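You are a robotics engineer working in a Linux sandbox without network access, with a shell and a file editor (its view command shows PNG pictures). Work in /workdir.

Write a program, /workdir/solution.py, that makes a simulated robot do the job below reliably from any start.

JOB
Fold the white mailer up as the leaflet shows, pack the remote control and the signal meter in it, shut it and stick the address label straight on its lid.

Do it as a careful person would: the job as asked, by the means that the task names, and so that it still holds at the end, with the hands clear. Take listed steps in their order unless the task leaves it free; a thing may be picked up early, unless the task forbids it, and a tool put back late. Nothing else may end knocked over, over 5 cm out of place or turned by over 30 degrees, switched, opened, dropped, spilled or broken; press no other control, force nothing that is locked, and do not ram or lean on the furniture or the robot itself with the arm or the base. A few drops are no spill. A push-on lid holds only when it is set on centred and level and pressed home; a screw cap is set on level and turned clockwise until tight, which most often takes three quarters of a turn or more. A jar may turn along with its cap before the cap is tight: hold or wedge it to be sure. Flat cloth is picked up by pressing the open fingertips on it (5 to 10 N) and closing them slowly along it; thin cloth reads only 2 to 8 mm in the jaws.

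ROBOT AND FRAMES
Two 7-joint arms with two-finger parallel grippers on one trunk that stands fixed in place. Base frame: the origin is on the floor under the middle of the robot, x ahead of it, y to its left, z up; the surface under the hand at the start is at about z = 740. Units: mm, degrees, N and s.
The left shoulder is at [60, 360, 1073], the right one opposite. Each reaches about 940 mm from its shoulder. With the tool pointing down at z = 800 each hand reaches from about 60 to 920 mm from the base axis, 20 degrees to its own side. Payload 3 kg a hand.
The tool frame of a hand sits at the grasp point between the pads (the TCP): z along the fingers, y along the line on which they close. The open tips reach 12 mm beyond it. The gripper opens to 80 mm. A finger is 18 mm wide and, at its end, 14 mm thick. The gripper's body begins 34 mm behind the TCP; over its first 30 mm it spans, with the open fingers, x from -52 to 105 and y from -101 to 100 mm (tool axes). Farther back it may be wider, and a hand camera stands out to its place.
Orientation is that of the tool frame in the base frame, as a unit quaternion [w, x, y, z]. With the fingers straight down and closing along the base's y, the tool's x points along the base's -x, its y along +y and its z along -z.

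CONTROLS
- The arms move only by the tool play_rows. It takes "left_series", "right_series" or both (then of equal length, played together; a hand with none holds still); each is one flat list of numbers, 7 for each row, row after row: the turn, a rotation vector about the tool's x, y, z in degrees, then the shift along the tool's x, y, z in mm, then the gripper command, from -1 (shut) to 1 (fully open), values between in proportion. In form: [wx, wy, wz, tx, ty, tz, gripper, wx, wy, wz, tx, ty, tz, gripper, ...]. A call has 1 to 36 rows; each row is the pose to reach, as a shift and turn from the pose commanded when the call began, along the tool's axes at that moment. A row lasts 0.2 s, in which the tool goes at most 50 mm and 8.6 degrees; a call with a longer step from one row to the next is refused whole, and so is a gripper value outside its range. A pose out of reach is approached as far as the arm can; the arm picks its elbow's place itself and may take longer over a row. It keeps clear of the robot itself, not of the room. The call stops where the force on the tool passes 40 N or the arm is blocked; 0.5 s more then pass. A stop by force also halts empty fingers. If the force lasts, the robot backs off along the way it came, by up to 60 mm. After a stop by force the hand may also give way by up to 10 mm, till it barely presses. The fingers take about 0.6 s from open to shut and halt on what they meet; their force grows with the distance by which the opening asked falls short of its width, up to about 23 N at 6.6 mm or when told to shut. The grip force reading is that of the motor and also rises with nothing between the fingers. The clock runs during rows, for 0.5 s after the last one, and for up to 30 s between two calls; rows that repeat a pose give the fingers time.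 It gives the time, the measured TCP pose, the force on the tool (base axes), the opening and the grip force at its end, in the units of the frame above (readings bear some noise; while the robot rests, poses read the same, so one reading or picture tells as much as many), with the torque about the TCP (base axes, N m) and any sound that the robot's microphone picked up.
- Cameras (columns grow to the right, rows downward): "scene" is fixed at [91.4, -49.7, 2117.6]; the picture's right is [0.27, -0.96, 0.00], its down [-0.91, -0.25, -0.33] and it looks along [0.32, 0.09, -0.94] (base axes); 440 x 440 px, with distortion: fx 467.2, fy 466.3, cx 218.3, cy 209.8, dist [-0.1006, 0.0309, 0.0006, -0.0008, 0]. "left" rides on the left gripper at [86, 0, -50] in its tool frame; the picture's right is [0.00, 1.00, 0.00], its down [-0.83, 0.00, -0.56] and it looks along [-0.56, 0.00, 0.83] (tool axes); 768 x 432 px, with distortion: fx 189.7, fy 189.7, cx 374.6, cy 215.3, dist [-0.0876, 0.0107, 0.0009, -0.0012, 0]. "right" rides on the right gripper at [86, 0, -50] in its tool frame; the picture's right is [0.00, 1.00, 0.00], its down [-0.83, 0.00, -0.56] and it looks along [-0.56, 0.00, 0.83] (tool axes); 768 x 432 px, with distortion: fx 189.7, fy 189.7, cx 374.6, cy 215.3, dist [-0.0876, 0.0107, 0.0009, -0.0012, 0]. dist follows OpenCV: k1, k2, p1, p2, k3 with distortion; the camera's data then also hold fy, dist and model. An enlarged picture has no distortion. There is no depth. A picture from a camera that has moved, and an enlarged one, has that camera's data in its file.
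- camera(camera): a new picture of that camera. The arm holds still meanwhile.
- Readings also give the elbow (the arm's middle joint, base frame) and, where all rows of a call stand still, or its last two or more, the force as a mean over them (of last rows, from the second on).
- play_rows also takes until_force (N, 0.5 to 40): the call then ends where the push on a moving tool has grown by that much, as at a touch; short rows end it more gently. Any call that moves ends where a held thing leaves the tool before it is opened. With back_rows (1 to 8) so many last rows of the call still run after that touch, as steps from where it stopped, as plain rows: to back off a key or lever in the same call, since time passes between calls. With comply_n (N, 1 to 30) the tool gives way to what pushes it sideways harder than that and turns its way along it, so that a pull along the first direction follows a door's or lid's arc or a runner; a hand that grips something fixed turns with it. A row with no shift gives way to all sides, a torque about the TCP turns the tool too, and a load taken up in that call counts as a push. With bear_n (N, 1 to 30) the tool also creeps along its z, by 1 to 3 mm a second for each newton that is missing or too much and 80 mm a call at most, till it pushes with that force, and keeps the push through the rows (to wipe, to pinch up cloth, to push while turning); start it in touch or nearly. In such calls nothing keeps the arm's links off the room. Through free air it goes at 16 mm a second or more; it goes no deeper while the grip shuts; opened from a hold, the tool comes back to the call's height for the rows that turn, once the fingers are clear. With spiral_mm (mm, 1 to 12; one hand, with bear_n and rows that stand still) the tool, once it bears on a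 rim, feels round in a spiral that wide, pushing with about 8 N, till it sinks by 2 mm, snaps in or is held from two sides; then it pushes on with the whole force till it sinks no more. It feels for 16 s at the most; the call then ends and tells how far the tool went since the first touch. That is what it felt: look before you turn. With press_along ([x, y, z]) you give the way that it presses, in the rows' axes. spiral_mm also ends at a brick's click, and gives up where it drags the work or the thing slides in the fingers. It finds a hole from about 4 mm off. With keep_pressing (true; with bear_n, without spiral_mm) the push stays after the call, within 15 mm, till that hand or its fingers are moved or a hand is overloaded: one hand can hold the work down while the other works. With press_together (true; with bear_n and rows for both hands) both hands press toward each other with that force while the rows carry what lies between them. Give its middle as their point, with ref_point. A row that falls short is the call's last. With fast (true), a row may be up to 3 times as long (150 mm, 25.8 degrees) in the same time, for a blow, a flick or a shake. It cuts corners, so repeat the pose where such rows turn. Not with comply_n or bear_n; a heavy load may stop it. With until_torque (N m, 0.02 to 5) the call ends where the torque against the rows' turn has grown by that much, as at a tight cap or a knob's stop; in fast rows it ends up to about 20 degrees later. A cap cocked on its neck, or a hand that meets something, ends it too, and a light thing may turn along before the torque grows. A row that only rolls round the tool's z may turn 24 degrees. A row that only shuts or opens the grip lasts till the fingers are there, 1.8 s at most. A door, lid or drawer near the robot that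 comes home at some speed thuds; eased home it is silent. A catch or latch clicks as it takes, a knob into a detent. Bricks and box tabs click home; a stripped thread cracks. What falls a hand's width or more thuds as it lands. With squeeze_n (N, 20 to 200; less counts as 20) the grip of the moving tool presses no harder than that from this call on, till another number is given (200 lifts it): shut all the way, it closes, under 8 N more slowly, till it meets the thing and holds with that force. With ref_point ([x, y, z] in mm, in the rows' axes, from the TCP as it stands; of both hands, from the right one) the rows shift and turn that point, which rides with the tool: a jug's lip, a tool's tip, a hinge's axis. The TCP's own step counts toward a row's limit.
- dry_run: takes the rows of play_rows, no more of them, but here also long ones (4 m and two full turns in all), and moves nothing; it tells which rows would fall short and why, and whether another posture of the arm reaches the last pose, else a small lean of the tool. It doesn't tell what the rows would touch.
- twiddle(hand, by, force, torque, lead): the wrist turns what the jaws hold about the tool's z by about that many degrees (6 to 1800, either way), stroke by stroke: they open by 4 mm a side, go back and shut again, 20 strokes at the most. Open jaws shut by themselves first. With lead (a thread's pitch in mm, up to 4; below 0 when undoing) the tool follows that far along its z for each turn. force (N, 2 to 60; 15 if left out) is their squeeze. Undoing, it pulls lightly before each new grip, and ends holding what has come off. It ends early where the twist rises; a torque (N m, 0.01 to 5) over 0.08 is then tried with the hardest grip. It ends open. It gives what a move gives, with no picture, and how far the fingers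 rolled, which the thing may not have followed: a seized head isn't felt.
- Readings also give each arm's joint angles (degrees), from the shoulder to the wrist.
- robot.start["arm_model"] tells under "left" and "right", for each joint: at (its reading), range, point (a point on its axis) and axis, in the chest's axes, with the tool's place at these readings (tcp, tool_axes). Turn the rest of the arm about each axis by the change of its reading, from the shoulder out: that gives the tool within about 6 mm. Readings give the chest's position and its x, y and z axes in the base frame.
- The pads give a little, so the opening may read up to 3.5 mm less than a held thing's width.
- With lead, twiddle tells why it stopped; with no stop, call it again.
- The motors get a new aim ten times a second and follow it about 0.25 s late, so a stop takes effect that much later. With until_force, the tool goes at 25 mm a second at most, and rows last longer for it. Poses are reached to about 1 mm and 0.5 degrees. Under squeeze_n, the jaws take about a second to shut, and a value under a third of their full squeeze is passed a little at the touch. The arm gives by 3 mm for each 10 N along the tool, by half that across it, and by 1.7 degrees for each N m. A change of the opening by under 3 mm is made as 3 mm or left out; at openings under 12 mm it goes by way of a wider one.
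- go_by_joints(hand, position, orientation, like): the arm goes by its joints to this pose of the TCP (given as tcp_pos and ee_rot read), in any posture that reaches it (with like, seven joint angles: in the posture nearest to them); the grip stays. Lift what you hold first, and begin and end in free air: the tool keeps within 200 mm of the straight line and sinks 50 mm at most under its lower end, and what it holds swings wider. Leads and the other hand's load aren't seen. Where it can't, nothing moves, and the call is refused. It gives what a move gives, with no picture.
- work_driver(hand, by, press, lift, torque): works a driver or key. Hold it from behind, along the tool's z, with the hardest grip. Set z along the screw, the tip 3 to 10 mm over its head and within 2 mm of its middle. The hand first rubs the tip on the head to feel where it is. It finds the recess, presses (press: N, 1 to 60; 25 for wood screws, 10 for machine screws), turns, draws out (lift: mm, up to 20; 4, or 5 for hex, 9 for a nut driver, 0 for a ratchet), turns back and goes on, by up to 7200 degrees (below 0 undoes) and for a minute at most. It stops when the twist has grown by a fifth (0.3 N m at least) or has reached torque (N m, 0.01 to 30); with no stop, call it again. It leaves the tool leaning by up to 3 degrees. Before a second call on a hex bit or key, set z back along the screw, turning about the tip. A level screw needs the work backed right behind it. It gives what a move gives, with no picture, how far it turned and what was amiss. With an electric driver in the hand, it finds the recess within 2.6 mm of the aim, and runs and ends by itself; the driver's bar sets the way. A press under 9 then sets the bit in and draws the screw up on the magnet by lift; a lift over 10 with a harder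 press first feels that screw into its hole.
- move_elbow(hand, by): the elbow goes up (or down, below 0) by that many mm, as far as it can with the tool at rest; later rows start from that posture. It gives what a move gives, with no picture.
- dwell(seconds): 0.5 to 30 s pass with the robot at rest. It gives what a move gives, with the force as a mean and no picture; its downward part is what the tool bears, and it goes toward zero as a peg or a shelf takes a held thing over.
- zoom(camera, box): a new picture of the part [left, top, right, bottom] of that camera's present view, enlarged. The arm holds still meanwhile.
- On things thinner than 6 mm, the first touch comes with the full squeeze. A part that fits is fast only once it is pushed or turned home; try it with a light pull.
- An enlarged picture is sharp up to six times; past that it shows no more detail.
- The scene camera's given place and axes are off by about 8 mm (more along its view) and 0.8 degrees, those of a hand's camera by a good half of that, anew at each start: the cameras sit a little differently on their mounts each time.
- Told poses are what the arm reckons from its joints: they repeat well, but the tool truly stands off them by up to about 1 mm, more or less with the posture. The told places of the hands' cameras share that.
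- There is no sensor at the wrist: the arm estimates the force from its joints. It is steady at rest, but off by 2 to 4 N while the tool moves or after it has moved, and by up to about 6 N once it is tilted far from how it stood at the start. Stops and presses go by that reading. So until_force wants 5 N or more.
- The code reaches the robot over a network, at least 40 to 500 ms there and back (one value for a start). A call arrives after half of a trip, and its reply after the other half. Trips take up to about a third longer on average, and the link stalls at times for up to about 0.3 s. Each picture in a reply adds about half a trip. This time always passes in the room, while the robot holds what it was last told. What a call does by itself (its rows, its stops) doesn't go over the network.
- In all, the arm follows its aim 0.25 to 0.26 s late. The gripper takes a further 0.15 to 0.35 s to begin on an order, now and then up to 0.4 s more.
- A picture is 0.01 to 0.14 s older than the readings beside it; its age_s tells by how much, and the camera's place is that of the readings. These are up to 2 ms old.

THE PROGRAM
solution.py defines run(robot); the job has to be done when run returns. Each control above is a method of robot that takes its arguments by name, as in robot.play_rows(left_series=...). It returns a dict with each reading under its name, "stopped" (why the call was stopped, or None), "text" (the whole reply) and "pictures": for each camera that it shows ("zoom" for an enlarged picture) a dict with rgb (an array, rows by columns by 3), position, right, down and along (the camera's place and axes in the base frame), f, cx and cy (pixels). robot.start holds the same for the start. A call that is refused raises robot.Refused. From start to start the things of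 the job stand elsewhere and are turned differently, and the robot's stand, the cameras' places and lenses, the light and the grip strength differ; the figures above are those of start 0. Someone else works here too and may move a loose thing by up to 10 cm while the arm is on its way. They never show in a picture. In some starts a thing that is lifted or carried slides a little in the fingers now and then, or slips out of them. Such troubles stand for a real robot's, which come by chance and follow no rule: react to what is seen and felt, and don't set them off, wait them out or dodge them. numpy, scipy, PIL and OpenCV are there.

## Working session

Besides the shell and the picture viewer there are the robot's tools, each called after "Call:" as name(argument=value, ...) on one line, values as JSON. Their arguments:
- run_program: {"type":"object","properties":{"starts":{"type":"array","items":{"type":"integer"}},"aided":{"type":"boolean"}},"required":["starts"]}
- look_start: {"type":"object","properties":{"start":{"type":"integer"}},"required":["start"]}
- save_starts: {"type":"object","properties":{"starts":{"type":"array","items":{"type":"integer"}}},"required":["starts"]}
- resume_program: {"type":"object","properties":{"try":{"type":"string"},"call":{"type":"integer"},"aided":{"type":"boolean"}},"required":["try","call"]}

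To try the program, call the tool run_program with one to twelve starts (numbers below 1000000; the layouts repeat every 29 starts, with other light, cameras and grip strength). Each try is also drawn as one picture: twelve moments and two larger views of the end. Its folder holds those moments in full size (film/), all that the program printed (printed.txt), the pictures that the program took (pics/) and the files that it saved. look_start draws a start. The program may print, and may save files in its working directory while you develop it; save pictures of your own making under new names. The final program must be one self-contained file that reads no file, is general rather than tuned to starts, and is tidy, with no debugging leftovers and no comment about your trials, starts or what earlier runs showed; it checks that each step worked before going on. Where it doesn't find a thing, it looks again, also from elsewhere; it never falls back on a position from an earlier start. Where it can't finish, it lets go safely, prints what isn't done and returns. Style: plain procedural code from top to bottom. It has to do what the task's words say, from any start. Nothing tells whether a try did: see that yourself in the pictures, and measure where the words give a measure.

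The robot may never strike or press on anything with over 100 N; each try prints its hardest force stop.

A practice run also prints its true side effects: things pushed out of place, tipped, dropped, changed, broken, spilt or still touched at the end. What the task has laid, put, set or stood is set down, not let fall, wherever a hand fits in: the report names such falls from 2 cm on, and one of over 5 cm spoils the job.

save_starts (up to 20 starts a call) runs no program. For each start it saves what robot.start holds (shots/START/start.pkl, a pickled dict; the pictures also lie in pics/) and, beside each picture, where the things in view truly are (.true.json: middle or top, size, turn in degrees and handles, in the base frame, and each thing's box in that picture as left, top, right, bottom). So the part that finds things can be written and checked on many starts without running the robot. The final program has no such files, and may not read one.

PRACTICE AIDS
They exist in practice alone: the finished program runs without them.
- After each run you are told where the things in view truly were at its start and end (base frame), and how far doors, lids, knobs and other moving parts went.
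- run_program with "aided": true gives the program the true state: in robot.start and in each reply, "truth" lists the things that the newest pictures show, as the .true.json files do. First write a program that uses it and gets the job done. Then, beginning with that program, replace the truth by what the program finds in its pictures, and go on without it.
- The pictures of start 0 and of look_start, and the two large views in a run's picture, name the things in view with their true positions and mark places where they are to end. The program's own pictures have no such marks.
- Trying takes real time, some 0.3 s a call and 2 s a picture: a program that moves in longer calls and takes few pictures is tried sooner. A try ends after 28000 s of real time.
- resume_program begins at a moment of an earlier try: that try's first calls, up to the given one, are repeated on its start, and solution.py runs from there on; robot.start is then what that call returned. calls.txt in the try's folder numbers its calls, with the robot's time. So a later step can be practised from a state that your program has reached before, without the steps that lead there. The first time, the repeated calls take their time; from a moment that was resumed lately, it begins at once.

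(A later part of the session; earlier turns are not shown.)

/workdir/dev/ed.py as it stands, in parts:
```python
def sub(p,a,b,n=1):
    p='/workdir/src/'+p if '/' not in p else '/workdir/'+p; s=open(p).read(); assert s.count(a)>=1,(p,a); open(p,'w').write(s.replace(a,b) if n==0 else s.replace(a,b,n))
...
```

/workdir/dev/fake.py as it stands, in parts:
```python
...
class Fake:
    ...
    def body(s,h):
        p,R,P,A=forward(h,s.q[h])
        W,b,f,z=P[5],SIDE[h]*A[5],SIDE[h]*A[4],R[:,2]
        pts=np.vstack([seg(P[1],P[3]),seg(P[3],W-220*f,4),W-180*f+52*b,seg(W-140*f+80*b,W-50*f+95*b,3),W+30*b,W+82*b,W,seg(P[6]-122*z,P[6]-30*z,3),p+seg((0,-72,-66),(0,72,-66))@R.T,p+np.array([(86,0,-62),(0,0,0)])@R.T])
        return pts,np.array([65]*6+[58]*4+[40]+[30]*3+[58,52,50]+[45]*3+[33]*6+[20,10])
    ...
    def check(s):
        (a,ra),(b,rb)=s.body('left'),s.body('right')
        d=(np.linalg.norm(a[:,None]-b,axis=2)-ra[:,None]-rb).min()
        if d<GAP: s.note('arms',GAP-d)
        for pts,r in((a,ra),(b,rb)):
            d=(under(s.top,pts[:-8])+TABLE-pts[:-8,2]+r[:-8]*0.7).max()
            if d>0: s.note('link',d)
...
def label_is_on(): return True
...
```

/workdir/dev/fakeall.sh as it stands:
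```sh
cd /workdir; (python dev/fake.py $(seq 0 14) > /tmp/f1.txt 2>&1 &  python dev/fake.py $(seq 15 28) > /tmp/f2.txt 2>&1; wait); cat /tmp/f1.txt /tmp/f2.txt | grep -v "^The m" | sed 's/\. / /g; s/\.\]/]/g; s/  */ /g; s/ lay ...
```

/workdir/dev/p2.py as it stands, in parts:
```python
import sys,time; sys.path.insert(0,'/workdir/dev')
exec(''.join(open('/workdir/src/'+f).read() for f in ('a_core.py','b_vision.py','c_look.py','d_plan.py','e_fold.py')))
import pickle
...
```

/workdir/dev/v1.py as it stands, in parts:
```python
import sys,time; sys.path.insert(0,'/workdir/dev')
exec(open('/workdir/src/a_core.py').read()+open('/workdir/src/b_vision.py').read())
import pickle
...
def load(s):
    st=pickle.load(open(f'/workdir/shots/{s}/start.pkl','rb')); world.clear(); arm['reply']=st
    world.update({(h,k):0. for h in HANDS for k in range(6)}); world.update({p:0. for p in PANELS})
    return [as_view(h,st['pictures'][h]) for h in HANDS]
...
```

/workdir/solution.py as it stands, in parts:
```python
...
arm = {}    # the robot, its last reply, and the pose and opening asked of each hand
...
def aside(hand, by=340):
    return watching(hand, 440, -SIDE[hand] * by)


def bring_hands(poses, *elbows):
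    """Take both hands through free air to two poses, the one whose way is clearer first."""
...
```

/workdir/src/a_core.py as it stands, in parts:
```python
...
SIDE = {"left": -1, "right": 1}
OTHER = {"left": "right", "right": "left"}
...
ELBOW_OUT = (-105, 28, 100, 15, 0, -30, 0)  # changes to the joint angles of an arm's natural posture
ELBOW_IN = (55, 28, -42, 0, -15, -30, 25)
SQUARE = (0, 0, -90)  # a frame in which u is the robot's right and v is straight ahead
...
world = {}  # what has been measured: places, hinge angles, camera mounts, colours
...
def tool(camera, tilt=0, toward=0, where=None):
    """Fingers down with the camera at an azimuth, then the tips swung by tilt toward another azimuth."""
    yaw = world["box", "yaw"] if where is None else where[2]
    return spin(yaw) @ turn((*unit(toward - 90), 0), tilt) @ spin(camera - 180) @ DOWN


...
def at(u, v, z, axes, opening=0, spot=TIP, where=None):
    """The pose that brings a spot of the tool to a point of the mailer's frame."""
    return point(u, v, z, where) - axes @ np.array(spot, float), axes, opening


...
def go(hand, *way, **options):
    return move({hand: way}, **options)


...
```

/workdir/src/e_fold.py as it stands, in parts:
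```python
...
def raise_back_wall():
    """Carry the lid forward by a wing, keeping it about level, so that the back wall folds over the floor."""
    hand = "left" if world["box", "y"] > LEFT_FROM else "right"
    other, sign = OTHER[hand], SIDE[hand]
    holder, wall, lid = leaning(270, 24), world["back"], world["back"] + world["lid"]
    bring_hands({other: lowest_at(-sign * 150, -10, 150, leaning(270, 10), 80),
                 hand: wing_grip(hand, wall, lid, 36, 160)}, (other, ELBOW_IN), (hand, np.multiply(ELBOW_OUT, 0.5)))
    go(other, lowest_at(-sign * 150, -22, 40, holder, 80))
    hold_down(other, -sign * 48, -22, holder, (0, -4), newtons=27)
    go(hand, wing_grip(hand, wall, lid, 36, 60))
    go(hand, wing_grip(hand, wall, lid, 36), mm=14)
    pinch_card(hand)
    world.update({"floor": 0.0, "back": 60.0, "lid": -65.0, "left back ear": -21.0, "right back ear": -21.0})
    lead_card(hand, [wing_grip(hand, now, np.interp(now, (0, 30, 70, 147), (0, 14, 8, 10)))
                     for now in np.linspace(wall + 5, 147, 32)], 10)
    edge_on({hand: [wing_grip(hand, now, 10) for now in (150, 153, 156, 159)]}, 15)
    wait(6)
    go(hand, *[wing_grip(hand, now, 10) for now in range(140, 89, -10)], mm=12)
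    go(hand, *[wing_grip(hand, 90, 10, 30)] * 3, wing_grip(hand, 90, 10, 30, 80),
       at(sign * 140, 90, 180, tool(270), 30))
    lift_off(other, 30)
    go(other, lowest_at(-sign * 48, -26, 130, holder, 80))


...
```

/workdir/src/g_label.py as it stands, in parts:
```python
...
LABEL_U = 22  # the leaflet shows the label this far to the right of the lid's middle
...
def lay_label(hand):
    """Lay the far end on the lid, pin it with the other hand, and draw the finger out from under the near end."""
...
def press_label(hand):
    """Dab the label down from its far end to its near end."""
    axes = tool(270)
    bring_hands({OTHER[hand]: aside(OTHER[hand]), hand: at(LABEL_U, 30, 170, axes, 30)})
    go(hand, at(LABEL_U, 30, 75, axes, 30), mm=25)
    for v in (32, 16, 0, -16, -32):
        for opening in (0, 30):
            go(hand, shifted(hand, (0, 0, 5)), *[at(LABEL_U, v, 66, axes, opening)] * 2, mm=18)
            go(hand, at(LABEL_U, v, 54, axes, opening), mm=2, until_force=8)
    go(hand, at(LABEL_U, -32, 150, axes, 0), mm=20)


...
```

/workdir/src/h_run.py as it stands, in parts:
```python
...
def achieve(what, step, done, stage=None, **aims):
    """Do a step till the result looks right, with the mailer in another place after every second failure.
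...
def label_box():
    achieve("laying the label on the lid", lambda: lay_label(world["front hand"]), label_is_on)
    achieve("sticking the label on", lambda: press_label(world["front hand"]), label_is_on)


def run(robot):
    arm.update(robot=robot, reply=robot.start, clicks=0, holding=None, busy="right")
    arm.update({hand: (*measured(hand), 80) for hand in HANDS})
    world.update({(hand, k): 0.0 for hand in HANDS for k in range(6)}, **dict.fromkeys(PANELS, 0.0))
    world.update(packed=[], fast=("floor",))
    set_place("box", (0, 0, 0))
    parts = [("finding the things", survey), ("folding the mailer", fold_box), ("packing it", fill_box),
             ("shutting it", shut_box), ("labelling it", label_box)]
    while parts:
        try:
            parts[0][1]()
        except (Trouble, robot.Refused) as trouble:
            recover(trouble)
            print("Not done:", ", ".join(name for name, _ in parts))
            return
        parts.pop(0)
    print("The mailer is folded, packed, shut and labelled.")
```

Call:
resume_program(try="134_start185", call=189)

```text
start 185: the program ran to its end; ended at 392 s after 27 calls; force stops 0; side effects: none; picture: runs/139_start185/film.png
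truly, at the start (base frame, mm): white mailer middle [553.0, 176.0, 741.0], turned -114.0 degrees; remote control middle [772.0, 422.0, 748.0], turned 70.0 degrees; white mailer inside top [557.0, 174.0, 743.0], turned -114.0 degrees; signal meter middle [564.0, 462.0, 748.0], turned -13.0 degrees; address label middle [700.0, -87.0, 815.0], turned -122.0 degrees; white mailer left front ear middle [527.0, 313.0, 741.0], turned to -0.0 degrees (shut 90.0, open 0.0); white mailer right inner wall middle [476.0, 2.0, 741.0], turned to -0.0 degrees (shut 90.0, open 0.0); white mailer right wall top middle [489.0, 31.0, 741.0], turned to -0.0 degrees (shut 90.0, open 0.0); white mailer right outer wall middle [502.0, 61.0, 741.0], turned to -0.0 degrees (shut 90.0, open 0.0); white mailer left inner wall middle [630.0, 350.0, 741.0], turned to -0.0 degrees (shut 90.0, open 0.0); white mailer left wall top middle [617.0, 321.0, 741.0], turned to -0.0 degrees (shut 90.0, open 0.0); white mailer left outer wall middle [604.0, 291.0, 741.0], turned to -0.0 degrees (shut 90.0, open 0.0); white mailer right back ear middle [579.0, 38.0, 741.0], turned to 0.0 degrees (shut 90.0, open 0.0); white mailer right front ear middle [434.0, 103.0, 741.0], turned to -0.0 degrees (shut 90.0, open 0.0); white mailer front wall middle [479.0, 209.0, 741.0], turned to 0.0 degrees (shut 90.0, open 0.0); white mailer right lid wing middle [657.0, 14.0, 741.0], turned to 0.0 degrees (shut 90.0, open 0.0)
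truly, at the end (base frame, mm): white mailer middle [466.0, 183.0, 741.0], turned -99.0 degrees; remote control middle [772.0, 422.0, 748.0], turned 70.0 degrees; white mailer inside top [470.0, 183.0, 743.0], turned -99.0 degrees; signal meter middle [564.0, 462.0, 748.0], turned -13.0 degrees; address label middle [700.0, -87.0, 815.0], turned -122.0 degrees; white mailer right lid wing middle [562.0, 83.0, 822.0], turned to 90.4 degrees (shut 90.0, open 0.0); white mailer left lid wing middle [587.0, 250.0, 822.0], turned to 89.8 degrees (shut 90.0, open 0.0); white mailer tuck flap middle [634.0, 157.0, 826.0], turned to 66.2 degrees (shut 90.0, open 0.0); white mailer lid middle [575.0, 167.0, 801.0], turned to -80.7 degrees (shut 90.0, open 0.0); white mailer left back ear middle [546.0, 286.0, 768.0], turned to -19.2 degrees (shut 90.0, open 0.0); white mailer right back ear middle [511.0, 61.0, 768.0], turned to -19.2 degrees (shut 90.0, open 0.0); white mailer back wall middle [521.0, 175.0, 771.0], turned to 81.9 degrees (shut 90.0, open 0.0); white mailer left wall top middle [490.0, 340.0, 742.0], turned to 0.1 degrees (shut 90.0, open 0.0); white mailer left outer wall middle [485.0, 307.0, 742.0], turned to 0.0 degrees (shut 90.0, open 0.0); white mailer left front ear middle [424.0, 306.0, 768.0], turned to -12.6 degrees (shut 90.0, open 0.0); white mailer left inner wall middle [495.0, 371.0, 742.0], turned to 0.0 degrees (shut 90.0, open 0.0)
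truly, parts that move: white mailer left front ear turns from 90 (shut) to 0 (open) degrees: -0 at the start, -12.6 to -0 on the way, -12.6 at the end; white mailer right inner wall turns from 90 (shut) to 0 (open) degrees: -0 at the start, -0 to -0 on the way, -0 at the end; white mailer right wall top turns from 90 (shut) to 0 (open) degrees: -0 at the start, -0 to -0 on the way, 0 at the end; white mailer right outer wall turns from 90 (shut) to 0 (open) degrees: -0 at the start, -0 to 0.1 on the way, 0 at the end; white mailer left inner wall turns from 90 (shut) to 0 (open) degrees: -0 at the start, -0 to -0 on the way, 0 at the end; white mailer left wall top turns from 90 (shut) to 0 (open) degrees: -0 at the start, -0 to 0.1 on the way, 0.1 at the end; white mailer left outer wall turns from 90 (shut) to 0 (open) degrees: -0 at the start, -0 to 0.3 on the way, 0 at the end; white mailer right back ear turns from 90 (shut) to 0 (open) degrees: 0 at the start, -38.6 to 0.3 on the way, -19.2 at the end
5 [-19.9, 18.1, 31.9, 123.2, -14.4, 42.3, 13.0] [87.6, 48.0, -31.8, 113.7, -0.2, 16.5, 75.3] [2. 1. 0.] [-2. -3. 26.] None []
p 353.8 [-14.1, 30.4, 24.5, 122.4, -23.8, 31.8, 19.3] [87.6, 48.0, -31.8, 113.6, -0.2, 16.5, 75.3] [ 2. -0.  0.] [-3. -3. 26.] None []
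p 355.3 [-10.3, 37.7, 19.7, 120.1, -27.8, 26.6, 22.2] [87.6, 48.0, -31.8, 113.6, -0.2, 16.5, 75.3] [ 1. -1. -0.] [-4. -4. 28.] None []
p 357.3 [-10.4, 37.6, 19.6, 120.2, -27.9, 26.6, 22.1] [87.6, 48.0, -31.8, 113.6, -0.2, 16.5, 75.4] [2. 1. 0.] [-3. -4. 28.] None []
p 364.4 [-35.4, 24.6, 36.8, 149.5, -22.3, 2.9, 10.3] [87.5, 47.9, -31.7, 113.8, -0.4, 16.2, 75.0] [ 2.  4. 16.] [-2. -3. 26.] None []
p 365.4 [-34.6, 24.9, 35.8, 149.7, -22.5, 2.3, 10.5] [87.5, 47.9, -31.7, 113.8, -0.4, 16.2, 75.0] [ 2.  4. 16.] [-2. -4. 26.] None []
p 366.5 [-33.8, 25.2, 35.0, 149.7, -22.7, 1.8, 10.6] [87.5, 47.9, -31.7, 113.8, -0.4, 16.2, 75.0] [ 1.  4. 16.] [-2. -3. 26.] None []
p 367.5 [-33.1, 25.4, 34.2, 149.8, -22.8, 1.4, 10.8] [87.5, 47.9, -31.7, 113.8, -0.4, 16.2, 75.0] [ 2.  4. 17.] [-2. -3. 26.] None []
p 368.6 [-32.3, 25.6, 33.3, 149.9, -23.0, 0.4, 11.0] [87.5, 47.9, -31.7, 113.8, -0.4, 16.2, 75.0] [ 1.  4. 21.] [-2. -3. 26.] None []
d 375.2 [-32.0, 25.5, 33.0, 150.0, -23.1, 0.1, 11.0] [87.5, 48.0, -31.7, 113.7, -0.3, 16.2, 75.0] [ 0.  4. 20.] [-2. -3. 26.] None []
p 377.2 [-10.1, 20.3, 17.2, 140.8, -30.6, 11.1, 26.4] [87.7, 48.0, -31.9, 113.7, -0.2, 16.6, 75.5] [ 2.  4. -4.] [-2. -4. 27.] None []
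p 380.9 [-25.4, 8.0, 31.0, 132.7, -6.3, 40.3, 1.3] [87.7, 48.0, -31.9, 113.6, -0.2, 16.6, 75.4] [ 0. -0. -0.] [-2. -4. 28.] None []
p 382.1 [-25.3, 8.1, 31.0, 132.6, -6.3, 40.4, 1.4] [88.5, 45.5, -32.9, 115.3, -0.8, 17.3, 74.9] [ 1. -0.  0.] [ 0. -1. -1.] None []
p 383.4 [-25.3, 8.1, 31.0, 132.6, -6.3, 40.4, 1.4] [95.2, 31.7, -40.2, 118.4, -5.6, 27.7, 74.3] [ 1. -0. -0.] [ 2. -0. -2.] None []
p 384.4 [-25.3, 8.1, 31.0, 132.6, -6.3, 40.4, 1.4] [98.1, 25.2, -43.6, 118.0, -9.0, 34.0, 74.5] [ 1. -0. -0.] [-0. -1. -2.] None []
p 386.1 [-25.5, 6.9, 31.2, 132.5, -5.3, 41.4, 0.7] [98.1, 25.3, -43.6, 117.9, -9.0, 34.1, 74.6] [ 1. -1. -1.] [-0. -1. -1.] None []
g 388.8 [-25.5, 6.9, 31.2, 132.5, -5.3, 41.4, 0.7] [31.7, 29.6, 5.8, 85.8, 6.4, 76.9, 35.0] [ 1. -1. -0.] [2. 0. 0.] None []
g 390.5 [1.6, 6.6, 2.7, 118.8, 0.7, 69.5, 3.9] [31.7, 29.6, 5.7, 85.9, 6.4, 76.8, 35.0] [ 2.  0. -0.] [ 2. -1. -1.] None []
p 392.4 [1.6, 6.6, 2.7, 118.8, 0.7, 69.5, 3.9] [31.7, 29.6, 5.7, 85.9, 6.4, 76.8, 35.0] [ 2.  0. -0.] [ 2. -1. -1.] None []
```

```bash
cd /workdir && cp /tmp/final_134.py solution.py && python - <<'EOF'
exec(open('dev/ed.py').read())
sub('e_fold.py','(hand, np.multiply(ELBOW_OUT, 0.5)))','(hand, ELBOW_HALF_OUT))')
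sub('a_core.py','''ELBOW_IN = ''','''ELBOW_HALF_OUT = (-52, 14, 50, 8, 0, -15, 0)
ELBOW_IN = ''')
sub('g_label.py','''    axes = tool(270)
    bring_hands({OTHER[hand]: aside(OTHER[hand]), hand: at(LABEL_U, 30, 170, axes, 30)})
''','''    axes, rest = tool(270), aside(OTHER[hand], 340 + max(0, SIDE[hand] * world["box", "y"]))
    bring_hands({OTHER[hand]: rest, hand: at(LABEL_U, 30, 170, axes, 30)})
''')
sub('g_label.py','''    go(hand, at(LABEL_U, -32, 150, axes, 0), mm=20)
''','''    world["pressed"] = True
    go(hand, at(LABEL_U, -32, 150, axes, 0), mm=20)
''')
sub('h_run.py','''    achieve("laying the label on the lid", lambda: lay_label(world["front hand"]), label_is_on)
    achieve("sticking the label on", lambda: press_label(world["front hand"]), label_is_on)
''','''    hand = world["front hand"]
    achieve("laying the label on the lid", lambda: lay_label(hand), label_is_on)
    achieve("sticking the label on", lambda: press_label(hand), lambda: world["pressed"] and label_is_on())
''')
sub('h_run.py','''world.update(packed=[], fast=("floor",))''','''world.update(packed=[], fast=("floor",), pressed=False)''')
s=open('dev/fakeall.sh').read().replace(' s/ lay_label:arms=[0-9]*//; s/ raise_back_wall:arms=3//;','')
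open('dev/fakeall.sh','w').write(s)
s=open('dev/fake.py').read().replace("        d=(np.linalg.norm(a[:,None]-b,axis=2)-ra[:,None]-rb).min()\n","        d=(np.linalg.norm(a[:,None]-b,axis=2)-ra[:,None]-rb); d[20:,20:]+=25; d=d.min()\n")
open('dev/fake.py','w').write(s)
EOF
GAP=15 bash dev/fakeall.sh; echo; cat /tmp/fall.txt | cut -c1-250
```

```text
0 t=959 raise_front_wall:arms=16 [398 32] crease_tuck:arms=11 [446 24] fold_ears:arms=9 ROLLl=[446 24] right (36, 0, -1)=2 [446 24 0] right (45, 0, 1)=2
1 t=1019 [398 -24] raise_front_wall:arms=18 [318 16] crease_tuck:arms=24 Pr [446 16] fold_ears:arms=9 ROLLl=[446 16] right (36, 0, 1)=2 [446 16 0]
2 t=939 raise_front_wall:arms=12 [470 48] fold_ears:arms=10 ROLLl=[470 48] right (36, 0, -1)=2 [518 24 0] right (36, 0, 1)=2
3 t=947 [470 64] raise_front_wall:arms=12 fold_ears:arms=9 ROLLl=[470 64] right (36, 0, -1)=2 [518 24 0] right (36, 0, 1)=2
4 t=971 [398 16] raise_front_wall:arms=19 crease_tuck:arms=3 [446 16] fold_ears:arms=9 ROLLl=[446 16] right (38, 15, -1)=2 [446 16 0] right (38, -15, 1)=2
5 t=1016 [390 16] raise_front_wall:arms=15 Pm crease_tuck:arms=5 [446 16] fold_ears:arms=9 ROLLl=[446 16] right (38, 15, -1)=3 [446 16 0] right (38, -15, 1)=2
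6 t=1045 [411 39 -25] [422 24] raise_front_wall:arms=23 [342 24] crease_tuck:arms=23 [446 80] fold_ears:arms=8 ROLLl=[446 80] right (36, 0, -1)=2 [438 32 0] right (36, 0, 1)=2
7 t=1000 [496 -21 -24] [430 16] raise_front_wall:arms=28 fold_ears:arms=9 ROLLl=[430 16] right (36, 0, -1)=2 [462 16 0] right (45, 0, 1)=2
8 t=1054 [438 -16] raise_front_wall:arms=30 Pm [358 -8] crease_tuck:arms=1 [446 8] fold_ears:arms=9 ROLLl=[446 8] [446 -32] right (38, 15, -1)=2 [446 8 0] right (38, -15, 1)=2
9 t=975 [390 56] raise_front_wall:arms=10 [446 48] fold_ears:arms=9 ROLLl=[446 48] right (36, 0, 1)=3 [446 40 0] right (45, 0, 1)=2
10 t=946 [486 120] raise_front_wall:arms=7 fold_ears:arms=8 ROLLl=[486 120] right (36, 0, -1)=2 [534 40 -10] tuck_in:arms=1 right (36, 0, 1)=2
11 t=971 [470 184 -100] raise_front_wall:arms=0 [470 80 -100] fold_ears:arms=6 ROLLl=[ 470 80 -100] right (36, 0, -1)=2 [518 168 0] make_ready:reachl=6 right (45, 0, 1)=2
12 t=1051 Pr [419 61 -155] [406 48] raise_front_wall:arms=15 [438 24] fold_ears:arms=9 ROLLl=[438 24] right (38, -15, -1)=2 [446 40 0] right (38, -15, 1)=2
13 t=1167 Pr Pm [467 213 -196] [438 104] raise_front_wall:arms=1 [358 128] [462 168] fold_ears:arms=2 [518 152 -80] [454 96] ROLLl=[454 96] left (36, 0, -1)=3 [454 240 180] tuck_in:arms=3 left (45, 0, -1)=2
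14 t=1056 [398 -64] raise_front_wall:arms=10 Pm [318 -8] crease_tuck:arms=15 Pr [446 16] fold_ears:arms=9 ROLLl=[446 16] right (38, -15, 1)=3 [446 16 0]
15 t=1071 Pm Pr [430 16] raise_front_wall:arms=28 [350 16] crease_tuck:arms=16 [454 24] fold_ears:arms=9 ROLLl=[454 24] left (38, -15, -1)=2 [454 40 180] left (38, -15, 1)=2
16 t=937 raise_front_wall:arms=1 [446 0] fold_ears:arms=9 ROLLl=[446 0] right (38, 15, -1)=3 [470 16 0] right (38, -15, 1)=2
17 t=950 [430 16] raise_front_wall:arms=28 fold_ears:arms=9 ROLLl=[430 16] right (36, 0, 1)=2 [462 16 0]
18 t=990 [406 24] raise_front_wall:arms=20 [334 16] crease_tuck:arms=20 [446 16] fold_ears:arms=9 ROLLl=[446 16] right (38, 15, -1)=2 [446 16 0] right (38, -15, 1)=2
19 t=1054 [414 -40] raise_front_wall:arms=18 Pr [358 -24] Pm [446 16] fold_ears:arms=9 ROLLl=[446 16] right (36, 0, -1)=2 [446 16 0] right (45, 0, 1)=2
20 t=1106 Pr [411 69 -25] [422 40] raise_front_wall:arms=19 [326 96] [454 136] fold_ears:arms=5 ROLLl=[454 136] right (36, 0, -1)=2 [422 112 0] right (45, 0, 1)=2
21 t=963 [454 24] raise_front_wall:arms=28 fold_ears:arms=9 ROLLl=[454 24] right (36, 0, -1)=2 [486 24 0] right (45, 0, 1)=2
22 t=1023 Pm [438 8] raise_front_wall:arms=33 [366 48] [446 32] fold_ears:arms=9 ROLLl=[446 32] right (45, 0, -1)=2 [446 32 0] right (45, 0, 1)=2
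23 t=1092 Pm [432 65 -25] [438 80] raise_front_wall:arms=5 [358 112] [470 136] fold_ears:arms=7 [502 120 -80] ROLLl=[502 120 -80] right (54, 45, 1)=3 [470 120 0]
24 t=996 [499 153 -161] [438 96] raise_front_wall:arms=1 fold_ears:arms=7 ROLLl=[438 96] right (36, 0, 1)=3 [486 104 0] right (45, 0, 1)=2
25 t=1031 Pr [414 32] raise_front_wall:arms=20 [334 24] crease_tuck:arms=25 [446 64] fold_ears:arms=8 ROLLl=[446 64] right (36, 0, -1)=2 [446 32 0] right (45, 0, 1)=2
26 t=1074 [411 1 -155] [390 -8] raise_front_wall:arms=15 [318 16] crease_tuck:arms=24 Pm [438 56 -80] fold_ears:arms=25 ROLLl=[438 56 -80] right (38, 15, 1)=2 [430 32 0] right (38, -15, 1)=2
27 t=1020 [444 65 -155] [398 24] raise_front_wall:arms=18 crease_tuck:arms=7 [446 24] fold_ears:arms=9 ROLLl=[446 24] right (36, 0, 1)=2 [446 24 0]
28 t=1001 [460 103 -155] [430 48] raise_front_wall:arms=17 fold_ears:arms=8 ROLLl=[430 48] right (36, 0, -1)=3 [454 24 0] right (36, 0, 1)=2

0 t=959 raise_front_wall:arms=16 [398 32] crease_tuck:arms=11 [446 24] fold_ears:arms=9 ROLLl=[446 24] right (36, 0, -1)=2 [446 24 0] right (45, 0, 1)=2
1 t=1019 [398 -24] raise_front_wall:arms=18 [318 16] crease_tuck:arms=24 Pr [446 16] fold_ears:arms=9 ROLLl=[446 16] right (36, 0, 1)=2 [446 16 0]
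2 t=939 raise_front_wall:arms=12 [470 48] fold_ears:arms=10 ROLLl=[470 48] right (36, 0, -1)=2 [518 24 0] right (36, 0, 1)=2
3 t=947 [470 64] raise_front_wall:arms=12 fold_ears:arms=9 ROLLl=[470 64] right (36, 0, -1)=2 [518 24 0] right (36, 0, 1)=2
4 t=971 [398 16] raise_front_wall:arms=19 crease_tuck:arms=3 [446 16] fold_ears:arms=9 ROLLl=[446 16] right (38, 15, -1)=2 [446 16 0] right (38, -15, 1)=2
5 t=1016 [390 16] raise_front_wall:arms=15 Pm crease_tuck:arms=5 [446 16] fold_ears:arms=9 ROLLl=[446 16] right (38, 15, -1)=3 [446 16 0] right (38, -15, 1)=2
6 t=1045 [411 39 -25] [422 24] raise_front_wall:arms=23 [342 24] crease_tuck:arms=23 [446 80] fold_ears:arms=8 ROLLl=[446 80] right (36, 0, -1)=2 [438 32 0] right (36, 0, 1)=2
7 t=1000 [496 -21 -24] [430 16] raise_front_wall:arms=28 fold_ears:arms=9 ROLLl=[430 16] right (36, 0, -1)=2 [462 16 0] right (45, 0, 1)=2
8 t=1054 [438 -16] raise_front_wall:arms=30 Pm [358 -8] crease_tuck:arms=1 [446 8] fold_ears:arms=9 ROLLl=[446 8] [446 -32] right (38, 15, -1)=2 [446 8 0] right (38, -15, 1)=2
9 t=975 [390 56] raise_front_wall:arms=10 [446 48] fold_ears:arms=9 ROLLl=[446 48] right (36, 0, 1)=3 [446 40 0] right (45, 0, 1)=2
10 t=946 [486 120] raise_front_wall:arms=7 fold_ears:arms=8 ROLLl=[486 120] right (36, 0, -1)=2 [534 40 -10] tuck_in:arms=1 right (36, 0, 1)=2
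11 t=971 [470 184 -100] raise_front_wall:arms=0 [470 80 -100] fold_ears:arms=6 ROLLl=[ 470 80 -100] right (36, 0, -1)=2 [518 168 0] make_ready:reachl=6 right (45, 0, 1)=2
12 t=1051 Pr [419 61 -155] [406 48] raise_front_wall:arms=15 [438 24] fold_ears:arms=9 ROLLl=[438 24] right (38, -15, -1)=2 [446 40 0] right (38, -15, 1)=2
13 t=1167 Pr Pm [467 213 -196] [438 104] raise_front_wall:arms=1 [358 128] [462 168] fold_ears:arms=2 [518 152 -80] [454 96] ROLLl=[454 96] left (36, 0, -1)=3 [454 240 180] tuck_in:arms=3 left (45, 0, -1)=2
14 t=1056 [398 -64] raise_front_wall:arms=10 Pm [318 -8] crease_tuck:arms=15 Pr [446 16] fold_ears:arms=9 ROLLl=[446 16] right (38, -15, 1)=3 [446 16 0]
15 t=1071 Pm Pr [430 16] raise_front_wall:arms=28 [350 16] crease_tuck:arms=16 [454 24] fold_ears:arms=9 ROLLl=[454 24] left (38, -15, -1)=2 [454 40 180] left (38, -15, 1)=2
16 t=937 raise_front_wall:arms=1 [446 0] fold_ears:arms=9 ROLLl=[446 0] right (38, 15, -1)=3 [470 16 0] right (38, -15, 1)=2
17 t=950 [430 16] raise_front_wall:arms=28 fold_ears:arms=9 ROLLl=[430 16] right (36, 0, 1)=2 [462 16 0]
18 t=990 [406 24] raise_front_wall:arms=20 [334 16] crease_tuck:arms=20 [446 16] fold_ears:arms=9 ROLLl=[446 16] right (38, 15, -1)=2 [446 16 0] right (38, -15, 1)=2
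19 t=1054 [414 -40] raise_front_wall:arms=18 Pr [358 -24] Pm [446 16] fold_ears:arms=9 ROLLl=[446 16] right (36, 0, -1)=2 [446 16 0] right (45, 0, 1)=2
20 t=1106 Pr [411 69 -25] [422 40] raise_front_wall:arms=19 [326 96] [454 136] fold_ears:arms=5 ROLLl=[454 136] right (36, 0, -1)=2 [422 112 0] right (45, 0, 1)=2
21 t=963 [454 24] raise_front_wall:arms=28 fold_ears:arms=9 ROLLl=[454 24] right (36, 0, -1)=2 [486 24 0] right (45, 0, 1)=2
22 t=1023 Pm [438 8] raise_front_wall:arms=33 [366 48] [446 32] fold_ears:arms=9 ROLLl=[446 32] right (45, 0, -1)=2 [446 32 0] right (45, 0, 1)=2
23 t=1092 Pm [432 65 -25] [438 80] raise_front_wall:arms=5 [358 112] [470 136] fold_ears:arms=7 [502 120 -80] ROLLl=[502 120 -80] right (54, 45, 1)=3 [470 120 0]
24 t=996 [499 153 -161] [438 96] raise_front_wall:arms=1 fold_ears:arms=7 ROLLl=[438 96] right (36, 0, 1)=3 [486 104 0] right (45, 0, 1)=2
25 t=1031 Pr [414 32] raise_front_wall:arms=20 [334 24] crease_tuck:arms=25 [446 64] fold_ears:arms=8 ROLLl=[446 64] right (36, 0, -1)=2 [446 32 0] right (45, 0, 1)=2
26 t=1074 [411 1 -155] [390 -8] raise_front_wall:arms=15 [318 16] crease_tuck:arms=24 Pm [438 56 -80] fold_ears:arms=25 ROLLl=[438 56 -80] right (38, 15, 1)=2 [430 32 0] right (38, -15, 1)=2
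27 t=1020 [444 65 -155] [398 24] raise_front_wall:arms=18 crease_tuck:arms=7 [446 24] fold_ears:arms=9 ROLLl=[446 24] right (36, 0, 1)=2 [446 24 0]
28 t=1001 [460 103 -155] [430 48] raise_front_wall:arms=17 fold_ears:arms=8 ROLLl=[430 48] right (36, 0, -1)=3 [454 24 0] right (36, 0, 1)=2
```

```bash
cd /workdir && grep -l "leant" -r runs --include=*.txt | sort -t/ -k2 -n | tail -20; grep -n "leant\|text" mk.py dev/*.py | head; ls dev; cat mk.py
```

```text
runs/034_start1/printed.txt
runs/137_start185/printed.txt
dev/debug.py:162:        start={k: v for k, v in arm["robot"].start.items() if k not in ("pictures", "truth", "text")}), open("state%02d.pkl" % D["k"], "wb"))
dev/e1.py:6:    print(r["text"]); print(r.keys(), list(r["pictures"].keys())); print(list(truth().keys())); show()
dev/e1.py:12:    print(r["text"])
dev/e1.py:14:    r = robot.camera(camera="right"); print(r.keys(), r["text"])
dev/fake.py:44:        r={'stopped':None,'text':'','heard':'click'}
dev/lib0.py:52:        extra = {k: v for k, v in r.items() if not k.startswith(("left_", "right_", "chest", "left joints", "right joints")) and k not in ("stopped", "text", "clock", "truth", "pictures")}
dev/mont.py:10:    W.paste(i,((k%cols)*w,(k//cols)*h)); ImageDraw.Draw(W).text(((k%cols)*w+3,(k//cols)*h+3),os.path.basename(f),fill=(255,255,0))
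L
c1.py
debug.py
e1.py
e10.py
e2.py
e3.py
e4.py
e5.py
e6.py
e7.py
e8.py
e9.py
ed.py
endchk.py
f1.py
f1b.py
f2.py
f2b.py
fake.py
fakeall.sh
k1.py
kin.py
layouts.pkl
lib0.py
looks.py
m1.py
m2.py
m3.py
m4.py
m5.py
m6.py
m7.py
merge.py
mont.py
off.py
ortho.py
p1.py
p2.py
st.py
t.py
t1.py
t2.py
t3.py
v1.py
v2.py
vis0.py
"""mk.py [final] [stop=K] [resume=RUN:K] [call=N exp=FILE] [keep=0] [joints=1]"""
import sys,glob,base64,zlib,pickle,os
o=dict(a.split('=') if '=' in a else (a,1) for a in sys.argv[1:])
s=''.join(open(f).read() for f in sorted(glob.glob('/workdir/src/[a-h]_*.py')))
if 'final' not in o:
    s+=open('/workdir/dev/debug.py').read()
    s+=f"\nSTOP={o.get('stop',99)}\nKEEP={o.get('keep',1)}\nJOINTS={o.get('joints',0)}\nRESUME=None\n"
    if 'resume' in o:
        r,k=o['resume'].split(':'); d=(glob.glob(f'/workdir/runs/{r}') or glob.glob(f'/workdir/runs/{r}*'))[0]
        st=pickle.load(open(f'{d}/state{int(k):02d}.pkl','rb'))
        if 'call' in o:
            st['n']=int(o['call'])
            if os.path.exists(d+'/snap.pkl'):
                sn=pickle.loads(pickle.load(open(d+'/snap.pkl','rb'))[st['n']]); st['world'].update(sn['world']); st['arm'].update(sn['arm']); st['exact']=True
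        s+=f"RESUME=pickle.loads(zlib.decompress(base64.b64decode({base64.b64encode(zlib.compress(pickle.dumps(st)))!r})))\n"
        print(d.split('/')[-1],'call',st['n'])
    for k in ('extra','exp'):
        if k in o: s+=open(o[k]).read()
open('/workdir/solution.py','w').write(s)
compile(s,'solution.py','exec')
```

```bash
cd /workdir && cat > dev/monitor.py <<'EOF'


import traceback as _tb, pickle as _pk
_run, _log = run, []
_USUAL = ("left_", "right_", "chest", "left joints", "right joints", "stopped", "text", "clock", "pictures", "stops so far", "heard")
def run(robot):
    class Watch:
        Refused = robot.Refused; start = robot.start
        def __getattr__(s, n):
            def f(**kw):
                where = [x.name + ":" + str(x.lineno) for x in _tb.extract_stack() if x.filename.endswith("solution.py") and x.name not in ("f", "run", "go", "move", "<lambda>", "achieve", "fold_box", "fill_box", "shut_box", "label_box")]
                try:
                    r = getattr(robot, n)(**kw)
                except robot.Refused as e:
                    _log.append((n, where, None, None, None, ["refused " + str(e)[:150]])); raise
                if "left_joint angles" in r:
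                    extra = [f"{k} {v}"[:150] for k, v in r.items() if not k.startswith(_USUAL)]
                    _log.append((n, where, r["clock"], r["left_joint angles"], r["right_joint angles"], extra))
                    if any("leant" in e for e in extra): print(r["clock"], where, extra)
                return r
            return f
    try:
        _run(Watch())
    finally:
        _pk.dump(_log, open("mon.pkl", "wb"))
EOF
cat > dev/gaps.py <<'EOF'
import sys; run_=sys.argv[1]; lim=float(sys.argv[2]); sys.argv=sys.argv[:1]
exec(open('/workdir/dev/fake.py').read())
fake=Fake(); arm['robot']=fake
for d in sorted(glob.glob(f'/workdir/runs/{run_}_start*')):
    worst={}; ex=[]
    for n,w,t,l,r,e in pickle.load(open(d+'/mon.pkl','rb')):
        if e: ex.append((t,w[:3],e))
        if l is None: continue
        fake.q={'left':np.array(l),'right':np.array(r)}
        (a,ra),(b,rb)=fake.body('left'),fake.body('right')
        g=np.linalg.norm(a[:,None]-b,axis=2)-ra[:,None]-rb; g[20:,20:]+=25
        k=w[0].split(':')[0]
        if g.min()<worst.get(k,(lim,))[0]: worst[k]=(round(g.min()),tuple(map(int,np.unravel_index(g.argmin(),g.shape))),w[1:2])
    print(d.split('/')[-1],worst)
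    for e in ex[:12]: print('    ',e)
EOF
python mk.py final extra=dev/monitor.py; python -c "
for l in (22,8,1,25,26,11,13,15): print(l,[n for n in range(199,230) if n%29==l])"
```

```text
22 [225]
8 [211]
1 [204]
25 [199, 228]
26 [200, 229]
11 [214]
13 [216]
15 [218]
```

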